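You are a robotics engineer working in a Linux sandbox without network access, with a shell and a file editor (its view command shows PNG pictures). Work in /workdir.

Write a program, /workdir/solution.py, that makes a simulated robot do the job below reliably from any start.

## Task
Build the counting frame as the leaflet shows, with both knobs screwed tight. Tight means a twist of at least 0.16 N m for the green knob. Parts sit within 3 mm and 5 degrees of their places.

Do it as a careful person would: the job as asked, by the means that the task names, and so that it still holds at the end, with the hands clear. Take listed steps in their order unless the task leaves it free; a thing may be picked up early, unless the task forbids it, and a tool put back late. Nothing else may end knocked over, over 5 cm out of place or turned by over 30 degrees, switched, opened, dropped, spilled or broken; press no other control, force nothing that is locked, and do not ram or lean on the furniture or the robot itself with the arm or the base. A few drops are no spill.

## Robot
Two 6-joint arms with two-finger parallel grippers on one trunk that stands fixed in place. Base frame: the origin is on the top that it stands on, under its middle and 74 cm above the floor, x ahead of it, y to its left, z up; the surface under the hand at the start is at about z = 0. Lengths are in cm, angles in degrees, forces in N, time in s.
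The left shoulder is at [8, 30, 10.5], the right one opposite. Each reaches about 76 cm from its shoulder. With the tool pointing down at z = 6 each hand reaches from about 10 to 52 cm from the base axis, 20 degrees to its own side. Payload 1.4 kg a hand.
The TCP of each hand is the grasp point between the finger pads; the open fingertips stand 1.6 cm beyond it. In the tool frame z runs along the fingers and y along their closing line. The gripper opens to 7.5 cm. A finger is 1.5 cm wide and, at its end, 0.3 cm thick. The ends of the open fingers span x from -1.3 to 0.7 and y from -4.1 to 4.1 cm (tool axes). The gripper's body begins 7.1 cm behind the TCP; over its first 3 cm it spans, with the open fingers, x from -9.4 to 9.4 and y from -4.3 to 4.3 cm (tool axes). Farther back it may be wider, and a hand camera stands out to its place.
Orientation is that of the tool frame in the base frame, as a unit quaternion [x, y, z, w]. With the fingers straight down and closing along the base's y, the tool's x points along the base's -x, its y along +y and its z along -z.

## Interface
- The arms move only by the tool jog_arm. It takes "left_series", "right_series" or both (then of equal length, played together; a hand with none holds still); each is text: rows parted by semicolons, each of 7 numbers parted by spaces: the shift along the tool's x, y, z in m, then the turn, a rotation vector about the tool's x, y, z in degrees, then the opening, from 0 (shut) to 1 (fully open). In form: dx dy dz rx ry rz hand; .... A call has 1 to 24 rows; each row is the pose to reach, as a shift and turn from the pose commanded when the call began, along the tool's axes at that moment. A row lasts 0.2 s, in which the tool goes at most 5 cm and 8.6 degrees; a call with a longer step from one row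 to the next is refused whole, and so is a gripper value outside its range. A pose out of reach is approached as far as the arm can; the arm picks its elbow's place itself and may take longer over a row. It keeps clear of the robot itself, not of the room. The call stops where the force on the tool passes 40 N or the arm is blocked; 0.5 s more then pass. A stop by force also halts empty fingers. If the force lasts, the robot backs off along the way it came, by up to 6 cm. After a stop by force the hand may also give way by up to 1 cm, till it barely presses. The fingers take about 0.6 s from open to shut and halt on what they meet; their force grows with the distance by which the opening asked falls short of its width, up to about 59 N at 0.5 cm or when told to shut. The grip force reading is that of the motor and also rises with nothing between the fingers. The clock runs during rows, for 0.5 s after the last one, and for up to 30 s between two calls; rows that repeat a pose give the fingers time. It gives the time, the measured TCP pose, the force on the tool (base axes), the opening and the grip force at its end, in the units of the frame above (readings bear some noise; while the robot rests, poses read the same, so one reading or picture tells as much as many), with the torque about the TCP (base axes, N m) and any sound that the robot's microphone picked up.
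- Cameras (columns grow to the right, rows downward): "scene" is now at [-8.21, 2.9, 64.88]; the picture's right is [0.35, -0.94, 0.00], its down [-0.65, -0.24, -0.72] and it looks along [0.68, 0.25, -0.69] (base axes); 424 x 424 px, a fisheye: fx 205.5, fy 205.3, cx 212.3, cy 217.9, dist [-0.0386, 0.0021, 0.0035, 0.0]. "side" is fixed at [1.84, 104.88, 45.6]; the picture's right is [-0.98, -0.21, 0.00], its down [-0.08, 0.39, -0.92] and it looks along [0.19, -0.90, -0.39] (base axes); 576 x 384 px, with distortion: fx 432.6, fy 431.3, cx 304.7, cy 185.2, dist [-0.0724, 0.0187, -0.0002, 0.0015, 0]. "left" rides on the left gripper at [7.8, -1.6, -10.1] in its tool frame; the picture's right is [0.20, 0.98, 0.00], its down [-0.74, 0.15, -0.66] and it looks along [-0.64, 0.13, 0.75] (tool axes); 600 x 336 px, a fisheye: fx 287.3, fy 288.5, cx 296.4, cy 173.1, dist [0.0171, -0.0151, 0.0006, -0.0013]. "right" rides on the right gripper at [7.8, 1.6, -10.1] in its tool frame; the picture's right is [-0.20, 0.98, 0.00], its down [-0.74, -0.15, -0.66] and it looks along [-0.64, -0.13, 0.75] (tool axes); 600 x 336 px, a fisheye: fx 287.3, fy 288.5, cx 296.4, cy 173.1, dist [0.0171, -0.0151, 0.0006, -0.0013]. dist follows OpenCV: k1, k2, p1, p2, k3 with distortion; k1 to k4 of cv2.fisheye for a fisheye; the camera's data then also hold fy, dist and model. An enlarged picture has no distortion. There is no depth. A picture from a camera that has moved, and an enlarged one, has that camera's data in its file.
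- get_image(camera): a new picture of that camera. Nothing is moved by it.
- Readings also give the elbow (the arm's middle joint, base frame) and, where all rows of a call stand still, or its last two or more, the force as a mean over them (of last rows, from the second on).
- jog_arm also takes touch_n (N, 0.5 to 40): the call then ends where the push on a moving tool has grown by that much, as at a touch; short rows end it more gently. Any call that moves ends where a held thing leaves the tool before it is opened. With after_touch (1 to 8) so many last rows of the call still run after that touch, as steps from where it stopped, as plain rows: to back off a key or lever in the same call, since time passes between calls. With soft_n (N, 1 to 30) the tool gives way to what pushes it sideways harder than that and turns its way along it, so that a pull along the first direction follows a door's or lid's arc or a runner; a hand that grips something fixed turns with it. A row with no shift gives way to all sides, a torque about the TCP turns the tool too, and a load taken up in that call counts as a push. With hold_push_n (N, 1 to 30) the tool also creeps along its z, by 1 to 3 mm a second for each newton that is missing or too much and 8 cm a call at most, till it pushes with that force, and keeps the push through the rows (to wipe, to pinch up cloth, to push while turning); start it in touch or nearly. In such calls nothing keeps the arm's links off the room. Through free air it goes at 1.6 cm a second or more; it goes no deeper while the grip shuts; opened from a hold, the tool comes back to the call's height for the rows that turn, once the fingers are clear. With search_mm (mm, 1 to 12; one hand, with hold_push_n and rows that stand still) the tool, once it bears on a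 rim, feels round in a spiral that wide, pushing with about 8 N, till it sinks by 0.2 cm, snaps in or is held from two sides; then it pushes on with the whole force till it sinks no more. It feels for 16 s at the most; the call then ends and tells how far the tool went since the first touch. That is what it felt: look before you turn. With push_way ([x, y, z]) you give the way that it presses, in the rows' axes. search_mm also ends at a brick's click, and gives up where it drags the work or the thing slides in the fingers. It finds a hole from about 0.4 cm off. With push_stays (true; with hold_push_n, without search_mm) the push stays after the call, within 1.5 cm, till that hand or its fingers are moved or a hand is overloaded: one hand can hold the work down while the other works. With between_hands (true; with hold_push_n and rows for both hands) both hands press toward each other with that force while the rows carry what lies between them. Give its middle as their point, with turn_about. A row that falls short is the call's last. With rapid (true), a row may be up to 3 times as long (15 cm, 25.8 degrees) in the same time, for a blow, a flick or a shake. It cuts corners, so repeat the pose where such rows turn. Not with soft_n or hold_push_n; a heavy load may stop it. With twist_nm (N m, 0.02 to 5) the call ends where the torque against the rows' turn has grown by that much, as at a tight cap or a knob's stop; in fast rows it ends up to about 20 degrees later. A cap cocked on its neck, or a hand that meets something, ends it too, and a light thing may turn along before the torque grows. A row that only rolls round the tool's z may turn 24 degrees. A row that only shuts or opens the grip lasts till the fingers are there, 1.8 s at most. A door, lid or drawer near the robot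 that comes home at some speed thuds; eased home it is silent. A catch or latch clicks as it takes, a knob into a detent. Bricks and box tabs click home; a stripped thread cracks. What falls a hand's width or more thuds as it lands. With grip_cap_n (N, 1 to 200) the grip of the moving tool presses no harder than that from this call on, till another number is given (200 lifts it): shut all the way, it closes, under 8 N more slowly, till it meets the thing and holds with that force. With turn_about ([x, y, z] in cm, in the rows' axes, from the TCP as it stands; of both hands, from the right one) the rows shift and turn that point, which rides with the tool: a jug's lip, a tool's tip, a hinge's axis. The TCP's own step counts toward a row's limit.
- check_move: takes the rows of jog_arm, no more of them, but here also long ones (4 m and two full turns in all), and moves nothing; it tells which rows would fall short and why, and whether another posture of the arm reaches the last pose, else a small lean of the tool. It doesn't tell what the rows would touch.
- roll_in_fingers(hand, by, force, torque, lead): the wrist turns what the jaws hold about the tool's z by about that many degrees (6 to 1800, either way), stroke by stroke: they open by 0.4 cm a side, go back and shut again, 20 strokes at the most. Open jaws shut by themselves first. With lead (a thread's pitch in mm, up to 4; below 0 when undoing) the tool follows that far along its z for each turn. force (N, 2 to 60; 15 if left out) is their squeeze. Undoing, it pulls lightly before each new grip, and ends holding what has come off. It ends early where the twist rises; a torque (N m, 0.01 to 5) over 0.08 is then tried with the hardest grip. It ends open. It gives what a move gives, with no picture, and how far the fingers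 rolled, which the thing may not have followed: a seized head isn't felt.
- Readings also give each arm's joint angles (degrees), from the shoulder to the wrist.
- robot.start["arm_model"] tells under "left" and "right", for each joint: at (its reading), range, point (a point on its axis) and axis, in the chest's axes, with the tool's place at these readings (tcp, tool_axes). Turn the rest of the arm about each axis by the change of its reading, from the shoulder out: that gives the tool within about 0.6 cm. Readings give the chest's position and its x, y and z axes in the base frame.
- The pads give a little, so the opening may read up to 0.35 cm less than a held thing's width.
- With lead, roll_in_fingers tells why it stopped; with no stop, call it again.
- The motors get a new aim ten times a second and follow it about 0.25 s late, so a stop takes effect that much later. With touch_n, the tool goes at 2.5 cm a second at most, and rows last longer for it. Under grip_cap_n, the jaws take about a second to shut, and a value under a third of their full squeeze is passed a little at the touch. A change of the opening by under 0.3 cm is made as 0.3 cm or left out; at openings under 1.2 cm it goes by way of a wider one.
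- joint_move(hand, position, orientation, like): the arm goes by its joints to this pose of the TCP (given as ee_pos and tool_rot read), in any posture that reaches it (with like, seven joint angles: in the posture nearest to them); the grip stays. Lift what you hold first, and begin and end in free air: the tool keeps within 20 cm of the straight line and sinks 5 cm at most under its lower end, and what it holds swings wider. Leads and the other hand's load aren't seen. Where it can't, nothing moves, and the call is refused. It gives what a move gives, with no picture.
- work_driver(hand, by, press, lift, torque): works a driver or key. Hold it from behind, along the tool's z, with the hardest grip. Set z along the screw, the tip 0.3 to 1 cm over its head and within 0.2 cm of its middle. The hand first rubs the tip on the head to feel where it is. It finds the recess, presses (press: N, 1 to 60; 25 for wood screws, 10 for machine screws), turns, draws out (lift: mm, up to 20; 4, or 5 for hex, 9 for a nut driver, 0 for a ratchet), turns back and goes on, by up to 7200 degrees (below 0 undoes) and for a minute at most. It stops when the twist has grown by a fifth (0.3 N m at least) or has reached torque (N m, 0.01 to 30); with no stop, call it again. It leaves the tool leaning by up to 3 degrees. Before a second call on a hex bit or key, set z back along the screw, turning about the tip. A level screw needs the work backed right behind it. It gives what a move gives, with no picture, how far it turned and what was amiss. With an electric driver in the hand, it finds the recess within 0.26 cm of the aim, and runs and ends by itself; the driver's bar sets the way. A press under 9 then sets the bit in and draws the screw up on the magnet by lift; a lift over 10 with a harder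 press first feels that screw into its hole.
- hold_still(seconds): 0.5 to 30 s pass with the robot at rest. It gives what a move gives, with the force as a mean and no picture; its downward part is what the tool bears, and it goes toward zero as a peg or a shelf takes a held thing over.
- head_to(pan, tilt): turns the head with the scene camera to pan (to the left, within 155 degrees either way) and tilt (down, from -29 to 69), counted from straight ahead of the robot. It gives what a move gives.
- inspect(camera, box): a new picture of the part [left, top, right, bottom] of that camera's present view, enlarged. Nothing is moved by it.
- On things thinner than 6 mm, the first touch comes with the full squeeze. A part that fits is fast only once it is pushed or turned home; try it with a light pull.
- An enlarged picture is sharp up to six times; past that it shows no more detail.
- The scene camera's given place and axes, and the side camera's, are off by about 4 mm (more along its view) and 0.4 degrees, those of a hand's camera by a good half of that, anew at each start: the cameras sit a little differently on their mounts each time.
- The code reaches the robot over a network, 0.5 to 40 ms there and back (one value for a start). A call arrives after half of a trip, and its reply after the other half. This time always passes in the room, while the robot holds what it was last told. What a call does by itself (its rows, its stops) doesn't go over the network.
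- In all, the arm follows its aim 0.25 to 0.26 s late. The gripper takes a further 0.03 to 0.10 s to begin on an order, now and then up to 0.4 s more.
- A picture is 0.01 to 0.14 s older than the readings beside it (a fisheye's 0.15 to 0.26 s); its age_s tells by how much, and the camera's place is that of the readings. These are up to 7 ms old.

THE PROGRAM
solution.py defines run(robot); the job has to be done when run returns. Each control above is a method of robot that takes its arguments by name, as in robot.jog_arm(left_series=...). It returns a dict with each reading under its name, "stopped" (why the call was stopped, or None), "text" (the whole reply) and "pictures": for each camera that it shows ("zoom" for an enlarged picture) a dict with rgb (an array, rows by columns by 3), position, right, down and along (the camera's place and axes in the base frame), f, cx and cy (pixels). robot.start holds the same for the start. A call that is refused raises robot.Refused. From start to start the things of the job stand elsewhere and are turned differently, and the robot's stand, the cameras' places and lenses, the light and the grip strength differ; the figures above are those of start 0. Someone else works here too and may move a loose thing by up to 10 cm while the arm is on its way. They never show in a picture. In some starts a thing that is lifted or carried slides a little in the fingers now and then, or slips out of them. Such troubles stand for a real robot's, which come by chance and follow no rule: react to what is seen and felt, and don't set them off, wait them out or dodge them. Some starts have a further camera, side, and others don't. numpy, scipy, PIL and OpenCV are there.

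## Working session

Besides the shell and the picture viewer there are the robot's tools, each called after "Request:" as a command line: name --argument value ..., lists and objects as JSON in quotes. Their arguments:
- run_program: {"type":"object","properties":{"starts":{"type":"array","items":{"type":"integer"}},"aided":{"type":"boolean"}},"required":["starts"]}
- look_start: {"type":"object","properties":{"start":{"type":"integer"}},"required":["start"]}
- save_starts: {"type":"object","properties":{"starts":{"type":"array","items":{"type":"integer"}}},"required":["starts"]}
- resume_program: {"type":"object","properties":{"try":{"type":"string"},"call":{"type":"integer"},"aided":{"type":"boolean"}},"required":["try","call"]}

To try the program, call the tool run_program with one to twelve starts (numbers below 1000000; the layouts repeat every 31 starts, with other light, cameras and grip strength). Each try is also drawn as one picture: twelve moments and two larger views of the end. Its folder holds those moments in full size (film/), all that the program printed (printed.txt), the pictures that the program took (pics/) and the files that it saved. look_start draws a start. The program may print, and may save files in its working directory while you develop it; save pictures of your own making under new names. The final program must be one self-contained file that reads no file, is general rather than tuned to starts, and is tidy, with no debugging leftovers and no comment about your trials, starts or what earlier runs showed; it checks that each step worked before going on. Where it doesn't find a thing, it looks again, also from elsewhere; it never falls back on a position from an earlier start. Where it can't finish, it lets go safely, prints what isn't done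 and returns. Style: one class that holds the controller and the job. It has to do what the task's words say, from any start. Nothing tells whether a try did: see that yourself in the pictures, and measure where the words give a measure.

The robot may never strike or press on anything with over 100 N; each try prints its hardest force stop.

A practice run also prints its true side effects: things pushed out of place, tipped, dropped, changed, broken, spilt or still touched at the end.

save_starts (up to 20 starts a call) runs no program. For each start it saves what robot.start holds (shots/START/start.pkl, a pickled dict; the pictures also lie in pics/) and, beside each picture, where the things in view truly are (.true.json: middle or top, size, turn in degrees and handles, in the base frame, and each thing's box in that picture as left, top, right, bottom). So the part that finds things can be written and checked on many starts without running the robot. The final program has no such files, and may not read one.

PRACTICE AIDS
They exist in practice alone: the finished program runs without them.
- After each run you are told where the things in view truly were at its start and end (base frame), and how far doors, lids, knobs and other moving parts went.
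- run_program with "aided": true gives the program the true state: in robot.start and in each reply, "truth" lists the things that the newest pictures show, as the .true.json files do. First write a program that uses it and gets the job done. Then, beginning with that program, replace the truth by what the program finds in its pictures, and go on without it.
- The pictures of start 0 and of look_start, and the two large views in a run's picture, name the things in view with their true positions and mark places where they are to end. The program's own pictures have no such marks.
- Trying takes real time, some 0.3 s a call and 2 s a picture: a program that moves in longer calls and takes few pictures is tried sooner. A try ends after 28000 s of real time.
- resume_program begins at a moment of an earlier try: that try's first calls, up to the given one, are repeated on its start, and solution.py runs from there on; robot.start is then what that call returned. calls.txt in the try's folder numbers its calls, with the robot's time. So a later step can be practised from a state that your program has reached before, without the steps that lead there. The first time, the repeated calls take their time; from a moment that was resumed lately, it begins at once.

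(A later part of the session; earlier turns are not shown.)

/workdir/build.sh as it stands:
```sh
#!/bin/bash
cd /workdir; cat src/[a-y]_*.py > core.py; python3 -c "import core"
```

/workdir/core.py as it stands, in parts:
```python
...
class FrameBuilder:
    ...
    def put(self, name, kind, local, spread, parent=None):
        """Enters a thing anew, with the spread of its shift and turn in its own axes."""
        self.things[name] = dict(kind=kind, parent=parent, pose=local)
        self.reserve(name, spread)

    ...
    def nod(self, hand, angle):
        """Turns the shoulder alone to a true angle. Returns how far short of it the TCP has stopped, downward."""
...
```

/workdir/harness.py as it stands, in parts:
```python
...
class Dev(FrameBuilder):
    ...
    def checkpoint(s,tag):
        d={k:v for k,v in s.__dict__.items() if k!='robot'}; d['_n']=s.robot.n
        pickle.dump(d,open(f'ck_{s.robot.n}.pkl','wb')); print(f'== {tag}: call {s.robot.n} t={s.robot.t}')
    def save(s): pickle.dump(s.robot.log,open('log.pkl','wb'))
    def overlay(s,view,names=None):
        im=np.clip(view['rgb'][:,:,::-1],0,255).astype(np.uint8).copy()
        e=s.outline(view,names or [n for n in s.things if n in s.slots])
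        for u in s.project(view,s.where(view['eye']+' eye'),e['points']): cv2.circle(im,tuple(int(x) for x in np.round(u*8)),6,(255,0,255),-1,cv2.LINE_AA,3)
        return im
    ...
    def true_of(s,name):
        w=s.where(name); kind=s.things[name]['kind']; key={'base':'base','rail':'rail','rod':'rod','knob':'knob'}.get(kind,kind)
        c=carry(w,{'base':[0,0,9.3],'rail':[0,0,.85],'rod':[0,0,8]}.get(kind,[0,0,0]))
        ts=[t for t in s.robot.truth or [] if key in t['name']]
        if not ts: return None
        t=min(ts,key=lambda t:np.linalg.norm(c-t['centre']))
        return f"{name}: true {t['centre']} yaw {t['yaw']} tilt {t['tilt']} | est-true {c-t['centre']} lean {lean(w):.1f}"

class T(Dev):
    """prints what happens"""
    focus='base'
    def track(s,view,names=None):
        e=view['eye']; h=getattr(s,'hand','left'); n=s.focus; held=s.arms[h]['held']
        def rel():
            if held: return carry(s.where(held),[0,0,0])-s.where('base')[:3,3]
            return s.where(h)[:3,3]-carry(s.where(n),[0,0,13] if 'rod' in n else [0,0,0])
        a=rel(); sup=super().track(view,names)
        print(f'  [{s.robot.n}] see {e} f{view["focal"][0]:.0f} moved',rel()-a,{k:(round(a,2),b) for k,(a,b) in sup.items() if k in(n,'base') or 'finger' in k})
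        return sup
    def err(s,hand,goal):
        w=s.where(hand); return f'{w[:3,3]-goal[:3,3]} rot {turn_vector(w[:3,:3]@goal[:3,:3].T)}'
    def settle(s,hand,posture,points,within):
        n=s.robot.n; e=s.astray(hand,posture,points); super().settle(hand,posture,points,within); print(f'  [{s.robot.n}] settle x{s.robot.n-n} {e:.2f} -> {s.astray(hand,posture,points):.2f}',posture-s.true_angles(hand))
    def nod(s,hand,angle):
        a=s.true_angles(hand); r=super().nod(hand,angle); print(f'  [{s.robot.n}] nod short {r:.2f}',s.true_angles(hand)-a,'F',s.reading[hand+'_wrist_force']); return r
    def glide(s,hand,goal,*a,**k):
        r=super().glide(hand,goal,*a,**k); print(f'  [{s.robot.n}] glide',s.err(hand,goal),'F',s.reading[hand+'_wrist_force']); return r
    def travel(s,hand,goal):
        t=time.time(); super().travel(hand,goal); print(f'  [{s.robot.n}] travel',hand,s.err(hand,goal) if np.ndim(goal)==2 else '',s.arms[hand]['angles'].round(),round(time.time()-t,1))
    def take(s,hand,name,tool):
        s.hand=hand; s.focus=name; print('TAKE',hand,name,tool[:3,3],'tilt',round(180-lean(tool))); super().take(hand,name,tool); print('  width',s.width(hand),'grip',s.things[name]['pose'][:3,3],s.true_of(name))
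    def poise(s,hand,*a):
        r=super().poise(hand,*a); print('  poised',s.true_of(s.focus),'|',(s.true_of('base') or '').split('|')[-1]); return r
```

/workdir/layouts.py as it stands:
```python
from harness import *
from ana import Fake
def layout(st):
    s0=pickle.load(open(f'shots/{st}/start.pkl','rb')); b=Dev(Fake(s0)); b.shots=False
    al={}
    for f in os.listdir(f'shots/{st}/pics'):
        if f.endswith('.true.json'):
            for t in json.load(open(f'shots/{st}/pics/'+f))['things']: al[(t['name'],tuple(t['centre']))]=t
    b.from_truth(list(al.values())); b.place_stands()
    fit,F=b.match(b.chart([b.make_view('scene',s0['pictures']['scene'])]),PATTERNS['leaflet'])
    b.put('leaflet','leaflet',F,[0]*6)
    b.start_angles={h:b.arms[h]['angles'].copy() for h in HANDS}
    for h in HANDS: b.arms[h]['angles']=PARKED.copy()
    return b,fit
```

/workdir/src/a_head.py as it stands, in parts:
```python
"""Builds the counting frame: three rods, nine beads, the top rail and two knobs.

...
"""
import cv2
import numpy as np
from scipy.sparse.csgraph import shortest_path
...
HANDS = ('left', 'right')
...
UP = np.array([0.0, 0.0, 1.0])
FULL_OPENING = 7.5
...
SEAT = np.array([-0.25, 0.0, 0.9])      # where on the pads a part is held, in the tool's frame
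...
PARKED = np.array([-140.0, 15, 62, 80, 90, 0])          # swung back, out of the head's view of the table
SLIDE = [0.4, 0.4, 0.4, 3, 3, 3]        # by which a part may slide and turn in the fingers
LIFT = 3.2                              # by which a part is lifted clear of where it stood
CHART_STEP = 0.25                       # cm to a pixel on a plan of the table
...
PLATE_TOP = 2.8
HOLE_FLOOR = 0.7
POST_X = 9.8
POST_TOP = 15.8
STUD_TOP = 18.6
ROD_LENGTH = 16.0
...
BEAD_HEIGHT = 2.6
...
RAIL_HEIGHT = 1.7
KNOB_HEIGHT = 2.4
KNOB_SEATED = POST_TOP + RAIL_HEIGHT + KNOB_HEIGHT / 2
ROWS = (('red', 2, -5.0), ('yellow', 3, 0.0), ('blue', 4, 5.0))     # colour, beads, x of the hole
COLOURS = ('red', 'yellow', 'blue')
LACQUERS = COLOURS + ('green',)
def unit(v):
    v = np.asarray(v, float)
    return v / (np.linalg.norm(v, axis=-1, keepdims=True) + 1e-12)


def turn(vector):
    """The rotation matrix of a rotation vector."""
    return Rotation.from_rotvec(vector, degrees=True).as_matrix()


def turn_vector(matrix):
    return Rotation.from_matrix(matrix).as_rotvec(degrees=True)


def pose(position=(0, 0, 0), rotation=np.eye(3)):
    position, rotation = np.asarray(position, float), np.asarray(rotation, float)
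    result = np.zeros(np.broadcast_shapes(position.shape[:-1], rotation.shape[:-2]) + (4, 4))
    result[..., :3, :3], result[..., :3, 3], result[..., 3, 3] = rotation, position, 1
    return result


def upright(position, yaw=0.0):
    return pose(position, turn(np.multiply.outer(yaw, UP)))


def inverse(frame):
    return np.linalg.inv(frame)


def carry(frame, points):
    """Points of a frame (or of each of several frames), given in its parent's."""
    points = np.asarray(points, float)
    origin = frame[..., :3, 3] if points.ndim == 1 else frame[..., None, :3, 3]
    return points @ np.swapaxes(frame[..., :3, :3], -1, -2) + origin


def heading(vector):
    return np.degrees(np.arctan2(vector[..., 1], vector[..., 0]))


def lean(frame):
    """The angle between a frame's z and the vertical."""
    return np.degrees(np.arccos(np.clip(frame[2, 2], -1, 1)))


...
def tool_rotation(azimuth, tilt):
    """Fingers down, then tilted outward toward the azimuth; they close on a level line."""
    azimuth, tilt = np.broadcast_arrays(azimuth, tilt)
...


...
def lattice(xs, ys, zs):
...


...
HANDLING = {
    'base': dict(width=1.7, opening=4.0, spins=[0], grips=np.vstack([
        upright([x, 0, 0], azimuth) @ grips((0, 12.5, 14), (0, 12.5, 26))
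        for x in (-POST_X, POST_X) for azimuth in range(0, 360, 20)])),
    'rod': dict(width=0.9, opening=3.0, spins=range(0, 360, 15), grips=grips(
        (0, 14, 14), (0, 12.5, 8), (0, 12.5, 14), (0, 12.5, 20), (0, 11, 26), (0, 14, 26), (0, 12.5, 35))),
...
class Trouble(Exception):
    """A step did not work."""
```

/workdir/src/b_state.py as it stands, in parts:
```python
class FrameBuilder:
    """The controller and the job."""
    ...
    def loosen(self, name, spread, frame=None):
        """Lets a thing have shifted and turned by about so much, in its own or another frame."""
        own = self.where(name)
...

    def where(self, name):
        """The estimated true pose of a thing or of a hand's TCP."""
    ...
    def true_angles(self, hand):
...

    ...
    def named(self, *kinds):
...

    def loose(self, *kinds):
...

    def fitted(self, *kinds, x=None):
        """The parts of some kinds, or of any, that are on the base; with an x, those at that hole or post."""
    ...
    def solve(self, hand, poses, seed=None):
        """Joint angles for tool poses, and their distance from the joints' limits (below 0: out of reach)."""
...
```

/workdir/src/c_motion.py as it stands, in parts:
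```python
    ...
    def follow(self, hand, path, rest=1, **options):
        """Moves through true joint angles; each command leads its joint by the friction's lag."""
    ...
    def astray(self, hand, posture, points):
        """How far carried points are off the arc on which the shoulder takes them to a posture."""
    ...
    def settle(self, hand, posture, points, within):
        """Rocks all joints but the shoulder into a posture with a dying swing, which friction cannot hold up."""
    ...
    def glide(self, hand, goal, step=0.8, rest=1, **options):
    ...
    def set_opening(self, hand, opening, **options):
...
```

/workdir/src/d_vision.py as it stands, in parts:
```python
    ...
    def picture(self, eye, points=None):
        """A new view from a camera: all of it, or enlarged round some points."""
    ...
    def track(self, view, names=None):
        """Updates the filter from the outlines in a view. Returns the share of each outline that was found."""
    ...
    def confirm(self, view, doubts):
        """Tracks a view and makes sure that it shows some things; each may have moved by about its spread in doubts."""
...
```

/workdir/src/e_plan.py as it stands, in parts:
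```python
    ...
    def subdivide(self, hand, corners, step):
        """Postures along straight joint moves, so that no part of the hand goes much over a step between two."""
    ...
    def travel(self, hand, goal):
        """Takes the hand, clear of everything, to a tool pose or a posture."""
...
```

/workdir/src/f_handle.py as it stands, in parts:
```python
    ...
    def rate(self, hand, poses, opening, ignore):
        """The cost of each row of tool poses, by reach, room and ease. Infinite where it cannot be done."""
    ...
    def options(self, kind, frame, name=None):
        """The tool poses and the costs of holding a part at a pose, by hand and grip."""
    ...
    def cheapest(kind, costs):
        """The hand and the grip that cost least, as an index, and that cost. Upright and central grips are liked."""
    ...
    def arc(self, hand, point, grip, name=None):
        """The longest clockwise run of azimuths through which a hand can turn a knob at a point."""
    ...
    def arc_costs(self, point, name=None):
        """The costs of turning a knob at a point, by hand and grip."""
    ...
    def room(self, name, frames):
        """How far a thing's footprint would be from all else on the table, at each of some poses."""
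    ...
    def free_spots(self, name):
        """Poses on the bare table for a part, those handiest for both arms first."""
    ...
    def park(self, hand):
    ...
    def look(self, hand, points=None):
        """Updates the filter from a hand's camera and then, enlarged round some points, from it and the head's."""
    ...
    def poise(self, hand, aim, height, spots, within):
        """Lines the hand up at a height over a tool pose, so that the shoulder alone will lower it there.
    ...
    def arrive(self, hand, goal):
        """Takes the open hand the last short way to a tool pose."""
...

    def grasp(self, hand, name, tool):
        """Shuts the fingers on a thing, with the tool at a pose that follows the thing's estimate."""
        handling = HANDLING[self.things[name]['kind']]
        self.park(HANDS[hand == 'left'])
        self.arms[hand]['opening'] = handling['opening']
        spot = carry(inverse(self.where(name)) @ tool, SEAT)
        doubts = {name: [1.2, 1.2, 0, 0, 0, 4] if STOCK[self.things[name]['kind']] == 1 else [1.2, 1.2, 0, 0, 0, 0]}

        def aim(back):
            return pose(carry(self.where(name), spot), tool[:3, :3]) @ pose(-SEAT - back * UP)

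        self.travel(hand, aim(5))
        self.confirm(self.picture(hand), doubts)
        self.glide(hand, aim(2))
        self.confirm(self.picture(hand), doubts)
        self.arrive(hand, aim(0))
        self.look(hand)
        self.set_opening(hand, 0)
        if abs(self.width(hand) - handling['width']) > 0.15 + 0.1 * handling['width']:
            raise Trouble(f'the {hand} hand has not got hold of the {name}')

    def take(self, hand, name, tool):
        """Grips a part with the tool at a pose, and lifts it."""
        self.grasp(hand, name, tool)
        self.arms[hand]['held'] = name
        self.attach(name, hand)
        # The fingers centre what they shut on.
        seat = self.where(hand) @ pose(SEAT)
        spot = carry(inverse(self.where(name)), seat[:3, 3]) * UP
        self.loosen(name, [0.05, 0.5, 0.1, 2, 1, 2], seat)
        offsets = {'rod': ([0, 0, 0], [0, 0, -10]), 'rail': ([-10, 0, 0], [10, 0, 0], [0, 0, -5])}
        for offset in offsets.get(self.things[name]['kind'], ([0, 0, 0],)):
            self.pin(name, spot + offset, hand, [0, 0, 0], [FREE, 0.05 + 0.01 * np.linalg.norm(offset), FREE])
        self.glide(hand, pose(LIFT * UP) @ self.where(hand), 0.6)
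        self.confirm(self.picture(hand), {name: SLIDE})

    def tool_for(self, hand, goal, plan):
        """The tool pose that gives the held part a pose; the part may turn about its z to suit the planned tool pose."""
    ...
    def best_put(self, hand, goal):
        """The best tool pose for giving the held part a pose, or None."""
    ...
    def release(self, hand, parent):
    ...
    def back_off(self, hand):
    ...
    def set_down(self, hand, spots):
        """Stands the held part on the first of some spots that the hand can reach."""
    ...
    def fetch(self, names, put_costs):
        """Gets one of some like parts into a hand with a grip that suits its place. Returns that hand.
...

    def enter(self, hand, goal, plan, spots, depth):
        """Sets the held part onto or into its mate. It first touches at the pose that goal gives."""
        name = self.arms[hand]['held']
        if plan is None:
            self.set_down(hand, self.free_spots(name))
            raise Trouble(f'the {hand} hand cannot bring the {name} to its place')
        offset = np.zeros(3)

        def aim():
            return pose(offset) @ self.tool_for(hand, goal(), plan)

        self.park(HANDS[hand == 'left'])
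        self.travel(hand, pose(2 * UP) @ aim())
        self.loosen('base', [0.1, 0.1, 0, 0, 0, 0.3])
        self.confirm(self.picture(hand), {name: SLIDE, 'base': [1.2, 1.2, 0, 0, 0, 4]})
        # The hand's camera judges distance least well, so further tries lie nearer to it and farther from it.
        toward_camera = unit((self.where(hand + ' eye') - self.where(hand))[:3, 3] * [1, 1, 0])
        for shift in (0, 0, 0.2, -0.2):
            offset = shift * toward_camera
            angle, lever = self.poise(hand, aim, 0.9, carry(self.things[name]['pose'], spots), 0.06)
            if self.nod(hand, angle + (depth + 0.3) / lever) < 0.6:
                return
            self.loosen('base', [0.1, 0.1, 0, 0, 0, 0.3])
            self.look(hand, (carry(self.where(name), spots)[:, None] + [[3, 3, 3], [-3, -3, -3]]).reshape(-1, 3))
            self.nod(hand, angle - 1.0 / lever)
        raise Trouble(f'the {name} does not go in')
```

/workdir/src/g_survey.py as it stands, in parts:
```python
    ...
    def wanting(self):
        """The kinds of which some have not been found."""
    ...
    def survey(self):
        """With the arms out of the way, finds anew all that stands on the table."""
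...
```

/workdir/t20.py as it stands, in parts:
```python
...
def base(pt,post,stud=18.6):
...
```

```bash
cd /workdir; python3 - <<'E'
p='/workdir/src/f_handle.py'; s=open(p).read()
i=s.index("    def grasp("); j=s.index("        self.arms[hand]['held'] = name\n")
s=s[:i]+'''    def approach(self, hand, name, tool):
        """Sets the open fingers round a thing, with the tool at a pose that follows the thing's estimate."""
        kind = self.things[name]['kind']
        self.park(HANDS[hand == 'left'])
        self.arms[hand]['opening'] = HANDLING[kind]['opening']
        spot = carry(inverse(self.where(name)) @ tool, SEAT)
        doubts = {'base' if self.things[name]['parent'] == 'base' else name: NUDGE}

        def aim(back):
            return pose(carry(self.where(name), spot), tool[:3, :3]) @ pose(-SEAT - back * UP)

        self.travel(hand, aim(4.5))
        self.confirm(self.picture(hand), doubts)
        self.glide(hand, aim(2))
        self.confirm(self.picture(hand), doubts)
        self.arrive(hand, aim(0))

    def shut(self, hand, name):
        width = HANDLING[self.things[name]['kind']]['width']
        self.set_opening(hand, 0)
        if abs(self.width(hand) - width) > 0.15 + 0.1 * width:
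            raise Trouble(f'the {hand} hand has not got hold of the {name}')

    def take(self, hand, name, tool):
        """Grips a part with the tool at a pose, and lifts it."""
        self.approach(hand, name, tool)
        self.look(hand)
        self.shut(hand, name)
'''+s[j:]
i=s.index("    def enter(")
s=s[:i]+'''    def enter(self, hand, goal, plan, spots, press):
        """Sets the held part onto or into its mate, which it first touches at the pose that goal gives.

        From there press takes over, with what poise has returned, and tells whether the part has gone in.
        """
        name = self.arms[hand]['held']
        if plan is None:
            self.set_down(hand, self.free_spots(name))
            raise Trouble(f'the {hand} hand cannot bring the {name} to its place')
        offset = np.zeros(3)

        def aim():
            return pose(offset) @ self.tool_for(hand, goal(), plan)

        self.park(HANDS[hand == 'left'])
        self.travel(hand, pose(1.8 * UP) @ aim())
        self.loosen('base', CREEP)
        self.confirm(self.picture(hand), {name: SLIDE, 'base': NUDGE})
        # The hand's camera judges distance least well, so further tries lie nearer to it and farther from it.
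        toward_camera = unit((self.where(hand + ' eye') - self.where(hand))[:3, 3] * [1, 1, 0])
        for shift in (0, 0, 0.2, -0.2):
            offset = shift * toward_camera
            if press(*self.poise(hand, aim, 0.9, carry(self.things[name]['pose'], spots), 0.06)):
                return
            self.glide(hand, pose(1.2 * UP) @ self.where(hand), 0.4)
            self.loosen('base', CREEP)
            self.confirm(self.picture(hand), {name: SLIDE, 'base': NUDGE})
        raise Trouble(f'the {name} does not go in')

    def slide_in(self, hand, goal, plan, spots):
        self.enter(hand, goal, plan, spots, lambda angle, lever: self.nod(hand, angle + 1.0 / lever) < 0.6)

'''
open(p,'w').write(s)
p='/workdir/src/a_head.py'; s=open(p).read()
s=s.replace("LIFT = 3.2","NUDGE = [1.2, 1.2, 0, 0, 0, 4]          # by which a thing may have been moved and still be followed\nCREEP = [0.1, 0.1, 0, 0, 0, 0.4]        # by which the base moves as it is worked on\nLIFT = 3.2")
s=s.replace("import cv2\n","from itertools import permutations\n\nimport cv2\n")
s=s.replace("KNOB_HEIGHT = 2.4\n","KNOB_HEIGHT = 2.4\nTHREAD_PITCH = 0.1\nTIGHT = 0.24                            # N m over the idle reading: the task's 0.16, with a margin\n")
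open(p,'w').write(s)
E
cat > src/h_job.py <<'E'
    # ---- The steps -----------------------------------------------------------------------

    def on_base(self, x, z):
        return self.where('base') @ pose([x, 0, z])

    def seat(self, hand, x, z, spread):
        """Lets go of the held part, which is now on the base."""
        name = self.arms[hand]['held']
        self.release(hand, 'base')
        self.put(name, self.things[name]['kind'], pose([x, 0, z]), spread, 'base')
        self.loosen('base', CREEP)

    def share_rods(self, holes):
        """The least cost of taking the loose rods to some holes, and the rod that then goes to the first."""
        takes = {rod: self.options('rod', self.where(rod), rod)[1] for rod in self.loose('rod')}
        puts = [self.options('rod', self.on_base(x, HOLE_FLOOR))[1] for x in holes]
        return min((np.mean([min(self.cheapest('rod', takes[rod] + put)[1], 99) for rod, put in zip(order, puts)]), order[0])
                   for order in permutations(takes))

    def empty_holes(self):
        return [x for _, _, x in ROWS if not self.fitted('rod', x=x)]

    def fit_rod(self, x):
        rods = self.loose('rod')
        if rods and all(self.things[rod]['parent'] is None for rod in rods):
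            rods = [self.share_rods(self.empty_holes())[1]]
        hand = self.fetch(rods, self.options('rod', self.on_base(x, HOLE_FLOOR))[1])
        name, plan = self.arms[hand]['held'], self.best_put(hand, self.on_base(x, HOLE_FLOOR))
        self.slide_in(hand, lambda: self.on_base(x, PLATE_TOP), plan, [[0, 0, 0]])
        self.glide(hand, self.tool_for(hand, self.on_base(x, HOLE_FLOOR - 0.1), plan), 0.3)
        self.seat(hand, x, HOLE_FLOOR, [0.03, 0.03, 0.03, 0.7, 0.7, 0])
        self.back_off(hand)
        self.check_fitted(hand, name)

    def thread_bead(self, colour, x):
        rod = self.fitted('rod', x=x)[0]

        def over_rod(height):
            return pose(carry(self.where(rod), [0, 0, ROD_LENGTH + height]))

        hand = self.fetch(self.loose(colour), self.options(colour, over_rod(-0.6))[1])
        name, plan = self.arms[hand]['held'], self.best_put(hand, over_rod(-0.6))
        self.slide_in(hand, lambda: over_rod(BEAD_HEIGHT / 2), plan, [[0, 0, -BEAD_HEIGHT / 2]])
        self.glide(hand, self.tool_for(hand, over_rod(-0.6), plan), 0.4)
        self.seat(hand, x, PLATE_TOP + (len(self.fitted(colour)) + 0.5) * BEAD_HEIGHT, [0.1, 0.1, 0.05, 0, 0, 0])
        self.loosen(rod, [0, 0, 0, 0.7, 0.7, 0])
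        self.back_off(hand)
        self.check_fitted(hand, name)

    def fit_rail(self):
        hand = self.fetch(self.loose('rail'), self.options('rail', self.on_base(0, POST_TOP + 0.3))[1])
        plan = self.best_put(hand, self.on_base(0, POST_TOP + 0.3))
        self.slide_in(hand, lambda: self.on_base(0, STUD_TOP), plan, [[-POST_X, 0, 0], [POST_X, 0, 0]])
        self.glide(hand, self.tool_for(hand, self.on_base(0, POST_TOP - 0.3), plan), 0.25)
        self.look(hand)
        self.seat(hand, 0, POST_TOP, [0.03, 0.03, 0.05, 0, 0, 0.2])
        self.back_off(hand)
        self.check_fitted(hand, 'rail')

    def check_fitted(self, hand, name):
        self.look(hand)

    def swing(self, hand, point, grip, azimuths, **options):
        """Turns the hand about the vertical through a point."""
        return self.follow(hand, self.solve(hand, upright(point, azimuths) @ grip)[0], **options)

    def start_knob(self, x):
        hand = self.fetch(self.loose('knob'), self.arc_costs(self.on_base(x, KNOB_SEATED)[:3, 3]))
        name = self.arms[hand]['held']
        grip = inverse(self.things[name]['pose'])
        grip = upright([0, 0, 0], 90 - heading(grip[:3, 1])) @ grip
        azimuths = self.arc(hand, self.on_base(x, KNOB_SEATED + 0.5)[:3, 3], grip)

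        def touching():
            return self.on_base(x, STUD_TOP + KNOB_HEIGHT / 2)

        def screw_on(angle, lever):
            self.nod(hand, angle + 0.6 / lever)
            point = touching()[:3, 3]
            self.swing(hand, point - 1.2 * UP, grip, azimuths[1:])
            self.loosen('base', CREEP)
            self.confirm(self.picture(hand), {name: SLIDE, 'base': NUDGE})
            if self.where(name)[2, 3] < point[2] - 0.28:
                return True
            self.swing(hand, point + 0.5 * UP, grip, np.append(azimuths[-1], azimuths[::-1]))
            return False

        plan = upright(touching()[:3, 3], azimuths[0]) @ grip if len(azimuths) > 8 else None
        self.enter(hand, touching, plan, [[0, 0, -KNOB_HEIGHT / 2]], screw_on)
        point = self.where(name)[:3, 3]
        self.swing(hand, point, grip, azimuths[-1:])
        self.seat(hand, x, point[2], [0.02, 0.02, 0.08, 0, 0, 0])
        self.swing(hand, point, grip, azimuths[:len(azimuths) // 2:-1])
        self.back_off(hand)
        self.check_fitted(hand, name)

    def tighten(self, x):
        name = self.fitted('knob', x=x)[0]

        def centre():
            return self.where(name)[:3, 3]

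        (side, choice), cost = self.cheapest('knob', 5 * self.arc_costs(centre(), name))
        if not np.isfinite(cost):
            raise Trouble(f'no hand can turn the {name}')
        hand, grip = HANDS[side], HANDLING['knob']['grips'][choice]
        azimuths = self.arc(hand, centre(), grip, name)
        azimuths = azimuths[:len(azimuths) // 2 + 1]
        self.approach(hand, name, upright(centre(), azimuths[-1]) @ grip)
        idle = [0.12] * 3
        for _ in range(50):
            last, azimuths = azimuths[-1], self.arc(hand, centre(), grip, name)
            if len(azimuths) < 7:
                raise Trouble(f'the {hand} hand has no room to turn the {name}')
            self.swing(hand, centre(), grip, np.linspace(last, azimuths[0], len(azimuths))[1:])
            self.loosen('base', CREEP)
            self.confirm(self.picture(hand), {'base': NUDGE})
            posture = self.solve(hand, upright(centre(), azimuths[0]) @ grip)[0][0]
            if self.astray(hand, posture, [centre()]) > 0.15:
                self.settle(hand, posture, [centre()], 0.12)
            self.shut(hand, name)
            point, near_seat = centre(), centre()[2] < KNOB_SEATED + 0.25
            for part in np.array_split(azimuths[1:], len(azimuths) // 3 if near_seat else 2):
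                self.swing(hand, point - 0.9 * UP, grip, part, twist_nm=0.3)
                twist = self.reading[hand + '_torque'][2]
                if twist > np.median(idle) + TIGHT:
                    self.tight.add(x)
                    break
                idle.append(twist)
            azimuths = azimuths[azimuths >= part[-1]]
            self.swing(hand, point, grip, azimuths[-1:])
            self.set_opening(hand, HANDLING['knob']['opening'])
            sunk = THREAD_PITCH * (azimuths[0] - azimuths[-1]) / 360
            self.things[name]['pose'] = pose([x, 0, max(self.things[name]['pose'][2, 3] - sunk, KNOB_SEATED)])
            self.loosen(name, [0, 0, 0.02, 0, 0, 0])
            if x in self.tight:
                break
        self.confirm(self.picture(hand), {'base': NUDGE})
        middle = heading(centre() - self.arms[hand]['points'][0])
        azimuths = self.arc(hand, centre(), grip, name)
        self.swing(hand, centre(), grip, np.linspace(part[-1], np.median(azimuths), 10))
        self.back_off(hand)
        if x not in self.tight:
            raise Trouble(f'the {name} does not get tight')

    # ---- The job -------------------------------------------------------------------------

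    def steps_left(self):
        """What is still to be done, in order: a description, a method and its arguments for each step."""
        steps = [('a rod', self.fit_rod, x) for x in self.empty_holes()]
        for colour, count, x in ROWS:
            steps += [(f'a {colour} bead', self.thread_bead, colour, x)] * (count - len(self.fitted(colour)))
        if not self.fitted('rail'):
            steps.append(('the top rail', self.fit_rail))
        for x in (-POST_X, POST_X):
            if not self.fitted('knob', x=x):
                steps.append(('a knob', self.start_knob, x))
            if x not in self.tight:
                steps.append(('tightening a knob', self.tighten, x))
        return steps

    def toil(self):
        """The cost of the hardest fitting still to come, with the base where it stands."""
        def costs():
            for x in (-POST_X, POST_X):
                yield self.cheapest('knob', self.arc_costs(self.on_base(x, KNOB_SEATED)[:3, 3]))[1]
            yield self.cheapest('rail', self.options('rail', self.on_base(0, POST_TOP + 0.3))[1])[1]
            for colour, count, x in ROWS:
                if len(self.fitted(colour)) < count:
                    yield self.cheapest(colour, self.options(colour, self.on_base(x, HOLE_FLOOR + ROD_LENGTH - 0.6))[1])[1]
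            if self.empty_holes() and self.loose('rod'):
                yield self.share_rods(self.empty_holes())[0]

        worst = 0
        for cost in costs():
            worst = max(worst, cost)
            if worst > 20:
                break
        return worst

    def shift_base(self):
        """Slides the base by one of its posts to a nearby place at which the arms can do the work, if they cannot here."""
        here, start = self.toil(), self.where('base')
        if here < 4:
            return
        moves = lattice(range(-12, 13, 2), range(-12, 13, 2), range(-45, 46, 15))
        parts, grips = np.linspace(0, 1, 9)[:, None], HANDLING['base']['grips']
        best, tried = (here, None), 0
        for dx, dy, yaw in moves[np.argsort(np.linalg.norm(moves * [1, 1, 0.2], axis=1))]:
            frames = pose(start[:3, 3] + parts * [dx, dy, 0], turn(parts * yaw * UP) @ start[:3, :3])
            gaps = self.room('base', frames)
            if gaps[-1] < 1.5 or gaps.min() < min(gaps[0], 1.2) - 0.2:
                continue
            self.things['base']['pose'] = frames[-1]
            toil = self.toil()
            self.things['base']['pose'] = start
            if toil < best[0]:
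                rows = np.concatenate([frames[::2] @ grips[:, None], start @ grips[:, None] @ pose([0, 0, -4.5])], 1)
                costs = np.array([self.rate(hand, rows, HANDLING['base']['opening'], ('base',)) for hand in HANDS])
                if np.isfinite(costs.min()):
                    best = (toil, (frames, *np.unravel_index(costs.argmin(), costs.shape)))
            tried += 1
            if best[0] < 2.3 + tried / 100 or tried > 200:
                break
        if best[1] is None:
            return
        frames, side, choice = best[1]
        hand = HANDS[side]
        self.approach(hand, 'base', start @ grips[choice])
        self.shut(hand, 'base')
        tools = frames @ inverse(start) @ self.where(hand)
        self.follow(hand, self.subdivide(hand, list(self.solve(hand, tools, self.true_angles(hand))[0]), 0.8))
        self.put('base', 'base', frames[-1] @ inverse(start) @ self.where('base'), [0.5, 0.5, 0, 0, 0, 3])
        self.set_opening(hand, HANDLING['base']['opening'])
        self.back_off(hand)
        self.survey()

    def rise(self, hand):
        """Lifts a hand straight up from among the things, leaning it outward as far as the wrist needs."""
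        frame = self.where(hand)
        for height, tilt in ((18, 8), (24, 22)):
            self.glide(hand, pose([*frame[:2, 3], height], tool_rotation(heading(frame[:3, 1]) - 90, tilt)), 1.5, rest=0)

    def withdraw(self, hand):
        """Gets a hand clear of what it was working on. It keeps a part that it carries."""
        arm = self.arms[hand]
        if np.abs(self.true_angles(hand) - PARKED).max() < 10:
            return
        if not arm['held'] and arm['opening'] < 1:
            self.set_opening(hand, min(self.width(hand) + 2, FULL_OPENING))
        for goal in (pose(LIFT * UP) @ self.where(hand), self.where(hand) @ pose([0, 0, -3]))[::1 if arm['held'] else -1]:
            if self.solve(hand, goal, self.true_angles(hand))[1][0] > -2:
                self.glide(hand, goal)
                return

    def build(self):
        for hand in HANDS:
            self.track(self.picture(hand), [hand + ' finger+', hand + ' finger-'])
            self.rise(hand)
        self.work()

    def work(self, surveyed=False):
        setbacks = 0
        while self.steps_left() and setbacks < 6:
            try:
                if not surveyed:
                    for hand in HANDS:
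                        self.withdraw(hand)
                    self.survey()
                    if not self.fitted('rail') and not any(arm['held'] for arm in self.arms.values()):
                        self.shift_base()
                    surveyed = True
                _, step, *arguments = self.steps_left()[0]
                step(*arguments)
                setbacks = 0
            except Trouble as trouble:
                print(f'Looking again: {trouble}.')
                setbacks, surveyed = setbacks + 1, False
        for hand in HANDS:
            self.withdraw(hand)
            self.park(hand)
        left = [description for description, *_ in self.steps_left()]
        print('Not done: ' + ', '.join(left) + '.' if left else 'The counting frame is built.')
E
./build.sh
cat > t28.py <<'E'
from layouts import *
class Stop(Exception): pass
for st in [int(a) for a in sys.argv[1:]]:
    t=time.time(); b,fit=layout(st); here=b.toil()
    def approach(hand,name,tool):
        import inspect; L=inspect.currentframe().f_back.f_locals
        print('   move',(L['frames'][-1]-L['start'])[:2,3],round(heading(L['frames'][-1][:3,0])-heading(L['start'][:3,0])),'toil',round(L['best'][0],1),'tried',L['tried'],hand,tool[:3,3]); raise Stop
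    b.approach=approach
    print(st,round(here,1),flush=True)
    try: b.shift_base()
    except Stop: print('   t',round(time.time()-t))
E
timeout 570 python3 t28.py 1 4 17 28 6 14 15 27 12 16
```

```text
1 inf
   move [  0. -12.] -15 toil 2.6 tried 29 right [18.01 13.23 13.2 ]
   t 17
4 inf
   move [ 2. -2.] -15 toil 2.1 tried 20 left [25.52 14.9  13.2 ]
   t 13
17 inf
   move [2. 6.] -330 toil 2.0 tried 18 left [ 19.69 -12.79  13.2 ]
   t 11
28 inf
   move [2. 0.] 15 toil 2.4 tried 9 right [23.79 14.26 13.2 ]
   t 8
6 2.5
14 2.2
15 2.5
27 2.1
12 2.2
16 2.0
```

```bash
cd /workdir; python3 - <<'E'
s=open('harness.py').read()
s=s[:s.index('class T(Dev):')]+'''class T(Dev):
    """prints what happens"""
    focus='base'; t0=time.time()
    def say(s,*a): print(f'  [{s.robot.n}]',*a,flush=True)
    def truth_of(s,name):
        if name not in s.things: return ''
        r=s.true_of(name); return r or ''
    def track(s,view,names=None):
        a={n:s.where(n)[:3,3] for n in(s.focus,'base') if n in s.things}
        sup=super().track(view,names)
        s.say('see',view['eye'],f'f{view["focal"][0]:.0f}',' '.join(f'{k}:{v[0]:.2f}/{v[1]}'+(f' {s.where(k)[:3,3]-a[k]}' if k in a else '') for k,v in sorted(sup.items()) if k in a or v[0]<.25 and v[1]>10))
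        return sup
    def confirm(s,view,doubts):
        log=[]; names=list(doubts); a={n:s.where(n)[:3,3] for n in names}
        def tr(view,names=None):
            r=FrameBuilder.track(s,view); log.append(' '.join(f'{r.get(n,(0,0))[0]:.2f}/{r.get(n,(0,0))[1]}' for n in doubts)); return r
        s.pre_dump(view,doubts); s.track=tr
        try: super().confirm(view,doubts)
        finally:
            del s.track; cv2.imwrite(f'ov_{s.robot.n:04d}_{view["eye"]}.jpg',s.overlay(view),[1,88])
            s.say('confirm',names,' | '.join(log),*[s.where(n)[:3,3]-a[n] for n in names])
    def pre_dump(s,view,doubts):
        if getattr(s,'dump',False): pickle.dump({k:v for k,v in s.__dict__.items() if k!='robot'}|{'_n':s.robot.n,'_doubts':doubts,'_view':{k:(v.astype(np.uint8) if k=='rgb' else v) for k,v in view.items() if k in('rgb','eye','given','focal','centre','fisheye')}},open(f'tr_{s.robot.n:04d}.pkl','wb'))
    def err(s,hand,goal):
        w=s.where(hand); return f'{w[:3,3]-goal[:3,3]} rot {turn_vector(w[:3,:3]@goal[:3,:3].T).round(1)}'
    def settle(s,hand,posture,points,within):
        n=s.robot.n; e=s.astray(hand,posture,points); super().settle(hand,posture,points,within); s.say(f'settle x{s.robot.n-n} {e:.2f} -> {s.astray(hand,posture,points):.2f}')
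    def nod(s,hand,angle):
        r=super().nod(hand,angle); s.say(f'nod short {r:.2f} F',s.reading[hand+'_wrist_force'],s.truth_of(s.focus)); return r
    def glide(s,hand,goal,*a,**k):
        r=super().glide(hand,goal,*a,**k); s.say('glide',s.err(hand,goal),'F',s.reading[hand+'_wrist_force']); return r
    def travel(s,hand,goal):
        t=time.time(); super().travel(hand,goal); s.say('travel',hand,s.err(hand,goal) if np.ndim(goal)==2 else '',s.arms[hand]['angles'].round(),round(time.time()-t,1))
    def approach(s,hand,name,tool):
        s.focus=name; print('APPROACH',hand,name,tool[:3,3],'tilt',round(180-lean(tool))); super().approach(hand,name,tool); s.say('at',s.truth_of(name))
    def take(s,hand,name,tool):
        super().take(hand,name,tool); s.say('taken: width',s.width(hand),'grip',s.things[name]['pose'][:3,3],s.truth_of(name))
    def poise(s,hand,*a):
        r=super().poise(hand,*a); s.say('poised',s.truth_of(s.focus),'| base',s.truth_of('base').split('|')[-1]); return r
    def swing(s,hand,point,grip,az,**k):
        r=super().swing(hand,point,grip,az,**k)
        if k: s.say('swing',r,np.round([az[0],az[-1]]),'M',s.reading[hand+'_torque'],'F',s.reading[hand+'_wrist_force'],f'z {s.where(s.focus)[2,3]:.2f}',s.truth_of(s.focus).split(': ')[-1],s.truth_of('base').split(': ')[-1].split('|')[0])
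        return r
    def survey(s):
        super().survey(); print('SURVEY wanting',s.wanting())
        for n in s.named(*HANDLING): print('    ',s.truth_of(n) or (n,s.where(n)[:3,3]))
    def step(s,f,*a):
        s.checkpoint(f'{f.__name__}{a} real {time.time()-s.t0:.0f}'); f(*a); print('  done',s.truth_of(s.focus))
    def fit_rod(s,*a): s.step(super().fit_rod,*a)
    def thread_bead(s,*a): s.step(super().thread_bead,*a)
    def fit_rail(s,*a): s.step(super().fit_rail,*a)
    def start_knob(s,*a): s.step(super().start_knob,*a)
    def tighten(s,*a): s.step(super().tighten,*a)
    def shift_base(s,*a): s.step(super().shift_base,*a)
def go(robot,resume=None,dump=False):
    d=T(robot,resume=resume); d.dump=dump
    try:
        if resume: d.work(True)
        else: d.build()
    finally:
        d.save(); print('real time',round(time.time()-T.t0),'calls',d.robot.n,'t',d.robot.t)
'''
open('harness.py','w').write(s)
E
cat > solution.py <<'E'
import sys; sys.path.insert(0,'/workdir')
from harness import *
def run(robot):
    go(robot,dump=True)
E
df -h /workdir | tail -1
```

```text
/dev/vda        252G  2.5G   79G   4% /
```

Request:
run_program --starts '[0]' --aided true

```text
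start 0: the program ran to its end; ended at 1659 s after 959 calls; force stops 0; side effects: none; picture: runs/022_start0/film.png
truly, at the start (base frame, cm): counting frame base middle [20.0, -1.2, 9.3], turned 74.0 degrees; wooden rod middle [36.1, 1.7, 8.5], turned -99.0 degrees; wooden rod middle [35.4, -2.8, 8.5], turned -99.0 degrees; wooden rod middle [34.8, -7.2, 8.5], turned -99.0 degrees; red wooden bead middle [24.2, 50.7, 1.8], turned -105.0 degrees; red wooden bead middle [16.4, 46.1, 1.8], turned -105.0 degrees; yellow wooden bead middle [19.7, 58.5, 1.8], turned -105.0 degrees; yellow wooden bead middle [28.8, 42.9, 1.8], turned -105.0 degrees; yellow wooden bead middle [25.9, 56.9, 1.8], turned -105.0 degrees; blue wooden bead middle [18.1, 52.3, 1.8], turned -105.0 degrees; blue wooden bead middle [22.6, 44.5, 1.8], turned -105.0 degrees; blue wooden bead middle [32.1, 55.2, 1.8], turned -105.0 degrees; blue wooden bead middle [30.4, 49.0, 1.8], turned -105.0 degrees; top rail middle [37.8, 20.9, 0.9], turned -75.0 degrees; green knob middle [16.0, 20.3, 1.2], turned 100.0 degrees; green knob middle [37.0, -17.0, 1.2], turned 162.0 degrees
truly, at the end (base frame, cm): counting frame base middle [17.0, 1.8, 9.3], turned 59.0 degrees; wooden rod middle [14.4, -2.5, 8.7], turned -133.0 degrees; wooden rod middle [17.0, 1.8, 8.7], turned -133.0 degrees; wooden rod middle [19.6, 6.0, 8.7], turned -88.0 degrees; red wooden bead middle [14.5, -2.4, 4.1], turned 125.0 degrees; red wooden bead middle [14.4, -2.4, 6.7], turned 60.0 degrees; yellow wooden bead middle [16.9, 1.8, 6.7], turned 90.0 degrees; yellow wooden bead middle [17.0, 1.7, 4.1], turned 135.0 degrees; yellow wooden bead middle [16.9, 1.8, 9.3], turned 122.0 degrees; blue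 wooden bead middle [19.5, 6.0, 4.1], turned 48.0 degrees; blue wooden bead middle [19.6, 6.0, 11.9], turned 91.0 degrees; blue wooden bead middle [19.6, 6.0, 9.3], turned 112.0 degrees; blue wooden bead middle [19.6, 6.0, 6.7], turned 112.0 degrees; top rail middle [17.0, 1.8, 16.7], turned -122.0 degrees; green knob middle [22.1, 10.1, 18.7], turned 91.0 degrees; green knob middle [11.9, -6.6, 18.7], turned -168.0 degrees
ilt 0 
  [932] swing True [-106. -112.] M [0.27, 0.17, 0.13] F [-3.0, 1.1, 0.5] z 18.73 true [21.5, 10.1, 18.8] yaw -96.0 tilt 0 | est-true [-0.03 -0.12 -0.07] lean 0.0 true [19.5, 0.5, 9.3] yaw 78.0 tilt 0 
  [936] confirm ['base'] 0.50/26 | 0.50/26 [-0.03  0.14  0.  ]
  [937] settle x1 0.23 -> 0.05
  [939] swing True [ -4. -22.] M [-0.09, 0.03, 0.07] F [-2.4, -2.6, 6.9] z 18.70 true [21.4, 10.2, 18.7] yaw -121.0 tilt 0 | est-true [-0.03 -0.07 -0.  ] lean 0.0 true [19.4, 0.7, 9.3] yaw 78.0 tilt 0 
  [940] swing True [-28. -40.] M [-0.11, 0.32, 0.12] F [-1.6, -0.8, 5.9] z 18.70 true [21.4, 10.2, 18.7] yaw -138.0 tilt 0 | est-true [-0.03 -0.07 -0.  ] lean 0.0 true [19.4, 0.7, 9.3] yaw 78.0 tilt 0 
  [941] swing True [-46. -58.] M [-0.19, 0.31, 0.12] F [0.2, -0.2, 5.6] z 18.70 true [21.4, 10.2, 18.7] yaw -156.0 tilt 0 | est-true [-0.03 -0.07 -0.  ] lean 0.0 true [19.4, 0.6, 9.3] yaw 78.0 tilt 0 
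  [942] swing True [-64. -76.] M [-0.07, 0.28, 0.15] F [-2.2, 1.5, 0.0] z 18.70 true [21.3, 10.3, 18.7] yaw -175.0 tilt 0 | est-true [ 0.07 -0.17 -0.  ] lean 0.0 true [19.3, 0.7, 9.3] yaw 78.0 tilt 0 
  [943] swing True [-82. -94.] M [0.11, 0.23, 0.13] F [-2.1, 1.5, 0.2] z 18.70 true [21.3, 10.3, 18.7] yaw 167.0 tilt 0 | est-true [ 0.07 -0.17 -0.  ] lean 0.0 true [19.3, 0.7, 9.3] yaw 78.0 tilt 0 
  [944] swing True [-100. -112.] M [0.21, 0.14, 0.2] F [-2.6, 0.8, 0.4] z 18.70 true [21.3, 10.2, 18.7] yaw 148.0 tilt 0 | est-true [ 0.07 -0.07 -0.  ] lean 0.0 true [19.3, 0.7, 9.3] yaw 78.0 tilt 0 
  [948] confirm ['base'] 0.49/28 | 0.50/28 [-0.02  0.15 -0.  ]
  [949] settle x1 0.22 -> 0.09
  [951] swing True [ -4. -22.] M [0.11, 0.05, 0.24] F [-2.8, -1.3, 8.0] z 18.68 true [21.5, 10.7, 18.7] yaw 124.0 tilt 0 | est-true [-0.19 -0.41 -0.02] lean 0.0 true [18.1, 1.5, 9.3] yaw 70.0 tilt 0 
  [952] swing True [-28. -40.] M [-0.14, 0.29, 0.33] F [-0.8, -0.1, 4.4] z 18.68 true [21.8, 10.7, 18.7] yaw 109.0 tilt 0 | est-true [-0.49 -0.41 -0.02] lean 0.0 true [17.9, 1.7, 9.3] yaw 66.0 tilt 0 
  [953] swing True [-46. -58.] M [-0.02, 0.23, 0.58] F [-0.9, -1.8, 3.8] z 18.68 true [22.0, 10.2, 18.7] yaw 92.0 tilt 0 | est-true [-0.69  0.09 -0.02] lean 0.0 true [17.1, 1.7, 9.3] yaw 60.0 tilt 0 
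  [956] confirm ['base'] 0.22/74 | 0.01/67 [0. 0. 0.]
Looking again: the base is not where it was.
  [957] glide [0.02 0.09 0.09] rot [-0.4  0.2  0.1] F [-2.6, -1.5, -3.0]
  [959] travel left  [-139.   14.   62.   76.   93.   -3.] 3.3
The counting frame is built.
real time 1937 calls 959 t 1658.7
```

```bash
cd /workdir; git add -A src harness.py >/dev/null; git commit -qm full; grep "^==\|Looking\|!!" runs/022_start0/printed.txt | cut -c1-200 | awk '!/thud/' | head -60; sed -n '/thread_bead/,$p' runs/022_start0/printed.txt | head -62 | cut -c1-230
```

```text
== shift_base() real 62: call 57 t=120.5
== fit_rod(-5.0,) real 64: call 57 t=120.5
== fit_rod(0.0,) real 105: call 94 t=177.5
== fit_rod(5.0,) real 155: call 131 t=233.9
== thread_bead('red', -5.0) real 196: call 161 t=286.4
== thread_bead('red', -5.0) real 241: call 197 t=349.4
== thread_bead('yellow', 0.0) real 278: call 226 t=393.3
== thread_bead('yellow', 0.0) real 320: call 259 t=441.4
== thread_bead('yellow', 0.0) real 363: call 290 t=486.4
== thread_bead('blue', 5.0) real 404: call 325 t=541.4
== thread_bead('blue', 5.0) real 441: call 355 t=590.6
== thread_bead('blue', 5.0) real 483: call 386 t=640.2
== thread_bead('blue', 5.0) real 531: call 420 t=691.7
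== fit_rail() real 585: call 458 t=750.5
== start_knob(-9.8,) real 634: call 492 t=797.4
== tighten(-9.8,) real 702: call 531 t=867.8
== start_knob(9.8,) real 1289: call 725 t=1226.9
== tighten(9.8,) real 1360: call 763 t=1297.4
Looking again: the base is not where it was.
== thread_bead('red', -5.0) real 196: call 161 t=286.4
APPROACH left red 1 [23.8  50.17  2.56] tilt 20
  [164] travel right  [-140.   15.   60.   78.   92.    0.] 5.0
  [165] travel left [-0.21  0.44  0.05] rot [0.7 0.8 0.6] [-49. -16. 129.  42.  94.  -8.] 1.7
  [166] confirm ['red 1'] 0.77/32 | 0.78/32 [ 0.01  0.05 -0.  ]
  [167] glide [0.24 0.18 0.24] rot [ 0.3 -0.5  0. ] F [-1.0, 0.4, 2.5]
  [168] confirm ['red 1'] 0.72/37 | 0.73/37 [0.   0.01 0.  ]
  [169] glide [0.15 0.17 0.15] rot [ 0.4 -0.2 -0.3] F [-1.2, 0.4, 2.5]
  [169] at red 1: true [24.2, 50.7, 1.8] yaw -105.0 tilt 0 | est-true [ 0.   -0.09  0.  ] lean 0.0
  [170] see left f287 red 1:0.79/41 [-0.  0. -0.]
  [172] glide [0.1  0.18 0.02] rot [0.2 0.2 0.2] F [-0.3, 1.4, -3.7]
  [173] confirm ['red 1'] 0.70/32 | 0.74/33 [-0.05  0.06 -0.09]
  [173] taken: width 2.99 grip [0.07 0.02 1.02] red 1: true [24.2, 50.7, 5.0] yaw -104.0 tilt 1 | est-true [ 0.09  0.11 -0.06] lean 0.3
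  [175] travel left [-0.08  0.1   0.29] rot [-0.5  0.7  0.3] [72. 19. 60. 75. 89. -6.] 4.8
  [176] confirm ['red 1', 'base'] 0.77/32 0.58/74 | 0.78/33 0.57/74 | 0.77/32 0.57/74 [ 0.08  0.06 -0.03] [-0.02 -0.01 -0.  ]
  [179] settle x2 0.23 -> 0.03
  [180] see left f287 base:0.55/68 [-0.    0.01 -0.  ] red 1:0.77/32 [-0.12 -0.02 -0.01]
  [181] see left f934 base:0.62/165 [-0.03  0.02 -0.  ] red 1:0.61/107 [-0.03  0.02 -0.03]
  [182] see scene f1171 base:0.71/163 [ 0.01  0.02 -0.  ] red 1:0.61/6 [-0.01  0.05  0.04]
  [184] settle x2 0.19 -> 0.04
  [185] see left f287 base:0.57/69 [ 0.  0. -0.] red 1:0.76/32 [-0.08 -0.03  0.01]
  [186] see left f935 base:0.62/166 [-0.  0. -0.] red 1:0.65/108 [-0.03  0.01 -0.02]
  [187] see scene f1171 base:0.70/163 [ 0.01  0.   -0.  ] red 1:0.67/6 [0.01 0.02 0.01]
  [189] settle x2 0.13 -> 0.01
  [190] see left f287 base:0.61/69 [0. 0. 0.] red 1:0.77/32 [-0.   -0.    0.01]
  [191] see left f940 base:0.62/171 [ 0.  0. -0.] red 1:0.66/109 [-0.02  0.01 -0.01]
  [192] see scene f1171 base:0.70/164 [ 0.01  0.   -0.  ] red 1:0.68/6 [0.   0.02 0.01]
  [192] poised red 1: true [18.4, -5.8, 19.1] yaw 138.0 tilt 2 | est-true [-0.2  -0.15 -0.07] lean 1.6 | base  est-true [-0.25 -0.14 -0.  ] lean 0.0
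  [193] nod short 0.27 F [-1.4, 3.7, -1.9] red 1: true [18.6, -6.1, 17.3] yaw 138.0 tilt 1 | est-true [-0.21 -0.13 -0.1 ] lean 1.3
  [194] glide [ 0.08 -0.01  0.07] rot [-0.  -0.1  0.2] F [1.5, -8.2, 3.4]
  [195] !! None ['heard: thud']
  [196] glide [0.04 0.   0.07] rot [-0.1 -0.4 -0. ] F [-1.3, 0.1, -3.2]
  [197] see left f287 base:0.57/76 [0.04 0.03 0.  ] red 1:0.76/8 [ 0.08  0.03 -0.  ]
  done red 1: true [18.7, -6.0, 4.1] yaw 139.0 tilt 0 | est-true [-0.27 -0.11 -0.  ] lean 0.0
== thread_bead('red', -5.0) real 241: call 197 t=349.4
APPROACH left red 2 [16.35 45.55  2.56] tilt 20
  [199] travel left [-0.13  0.17  0.08] rot [0.2 0.2 0.4] [-51. -34. 139.  54. 107.  33.] 2.0
  [200] confirm ['red 2'] 0.73/32 | 0.78/32 [-0.    0.01 -0.  ]
  [201] glide [0.18 0.17 0.12] rot [ 0.2 -0.  -0.2] F [1.8, -2.5, 3.1]
  [202] confirm ['red 2'] 0.62/37 | 0.65/37 [-0.  0. -0.]
  [203] glide [0.2  0.23 0.08] rot [ 0.1 -0.1 -0.1] F [1.1, -2.7, 1.9]
  [204] settle x1 0.24 -> 0.06
  [205] nod short -0.22 F [1.6, 0.6, -2.7] red 2: true [16.4, 46.1, 1.8] yaw -105.0 tilt 0 | est-true [-0.06  0.01 -0.  ] lean 0.0
  [205] at red 2: true [16.4, 46.1, 1.8] yaw -105.0 tilt 0 | est-true [-0.06  0.01 -0.  ] lean 0.0
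  [206] see left f287 red 2:0.54/40 [-0. -0.  0.]
  [208] glide [ 0.12 -0.04 -0.03] rot [-0.2  0.2 -0.2] F [-0.9, 2.0, -3.9]
  [209] confirm ['red 2'] 0.70/32 | 0.71/32 [-0.02  0.1   0.06]
  [209] taken: width 3.07 grip [-0.22  0.    0.76] red 2: true [16.4, 46.1, 5.0] yaw -105.0 tilt 0 | est-true [0.   0.1  0.01] lean 0.1
  [211] travel left [-0.14  0.16  0.15] rot [-0.   0.4 -0.2] [73. 19. 61. 75. 90. -6.] 6.5
  [212] confirm ['red 2', 'base'] 0.74/31 0.57/71 | 0.76/32 0.58/71 | 0.74/31 0.58/71 [0.09 0.07 0.02] [ 0.01 -0.04  0.  ]
  [214] settle x1 0.20 -> 0.05
  [215] see left f287 base:0.56/68 [-0.    0.01  0.  ] red 2:0.75/31 [-0.18 -0.04 -0.01]
  [216] see left f939 base:0.62/147 [-0.02  0.02 -0.  ] red 2:0.62/107 [-0.03  0.02 -0.01]
  [217] see scene f1171 base:0.73/157 [-0.02 -0.01  0.  ]
  [218] settle x1 0.22 -> 0.05
  [219] see left f287 base:0.58/69 [ 0. -0. -0.] red 2:0.75/31 [ 0.05 -0.    0.01]
  [220] see left f939 base:0.62/152 [-0.  0.  0.] red 2:0.61/107 [-0.02  0.   -0.02]
  [221] see scene f1171 base:0.72/157 [0. 0. 0.]
  [221] poised red 2: true [18.5, -5.8, 18.8] yaw 90.0 tilt 1 | est-true [-0.26 -0.12  0.02] lean 1.2 | base  est-true [-0.23 -0.13 -0.  ] lean 0.0
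  [222] nod short 0.11 F [-1.5, 4.5, -2.9] red 2: true [18.6, -6.2, 17.1] yaw 90.0 tilt 2 | est-true [-0.18 -0.01 -0.07] lean 1.6
  [223] glide [-0.02 -0.09  0.27] rot [-0.1 -0.1 -0.1] F [3.3, -6.9, 3.6]
  [225] glide [-0.05  0.08  0.19] rot [-0.2 -0.2  0. ] F [-0.1, -1.4, -2.8]bash: git: command not found
bash: git: command not found
```

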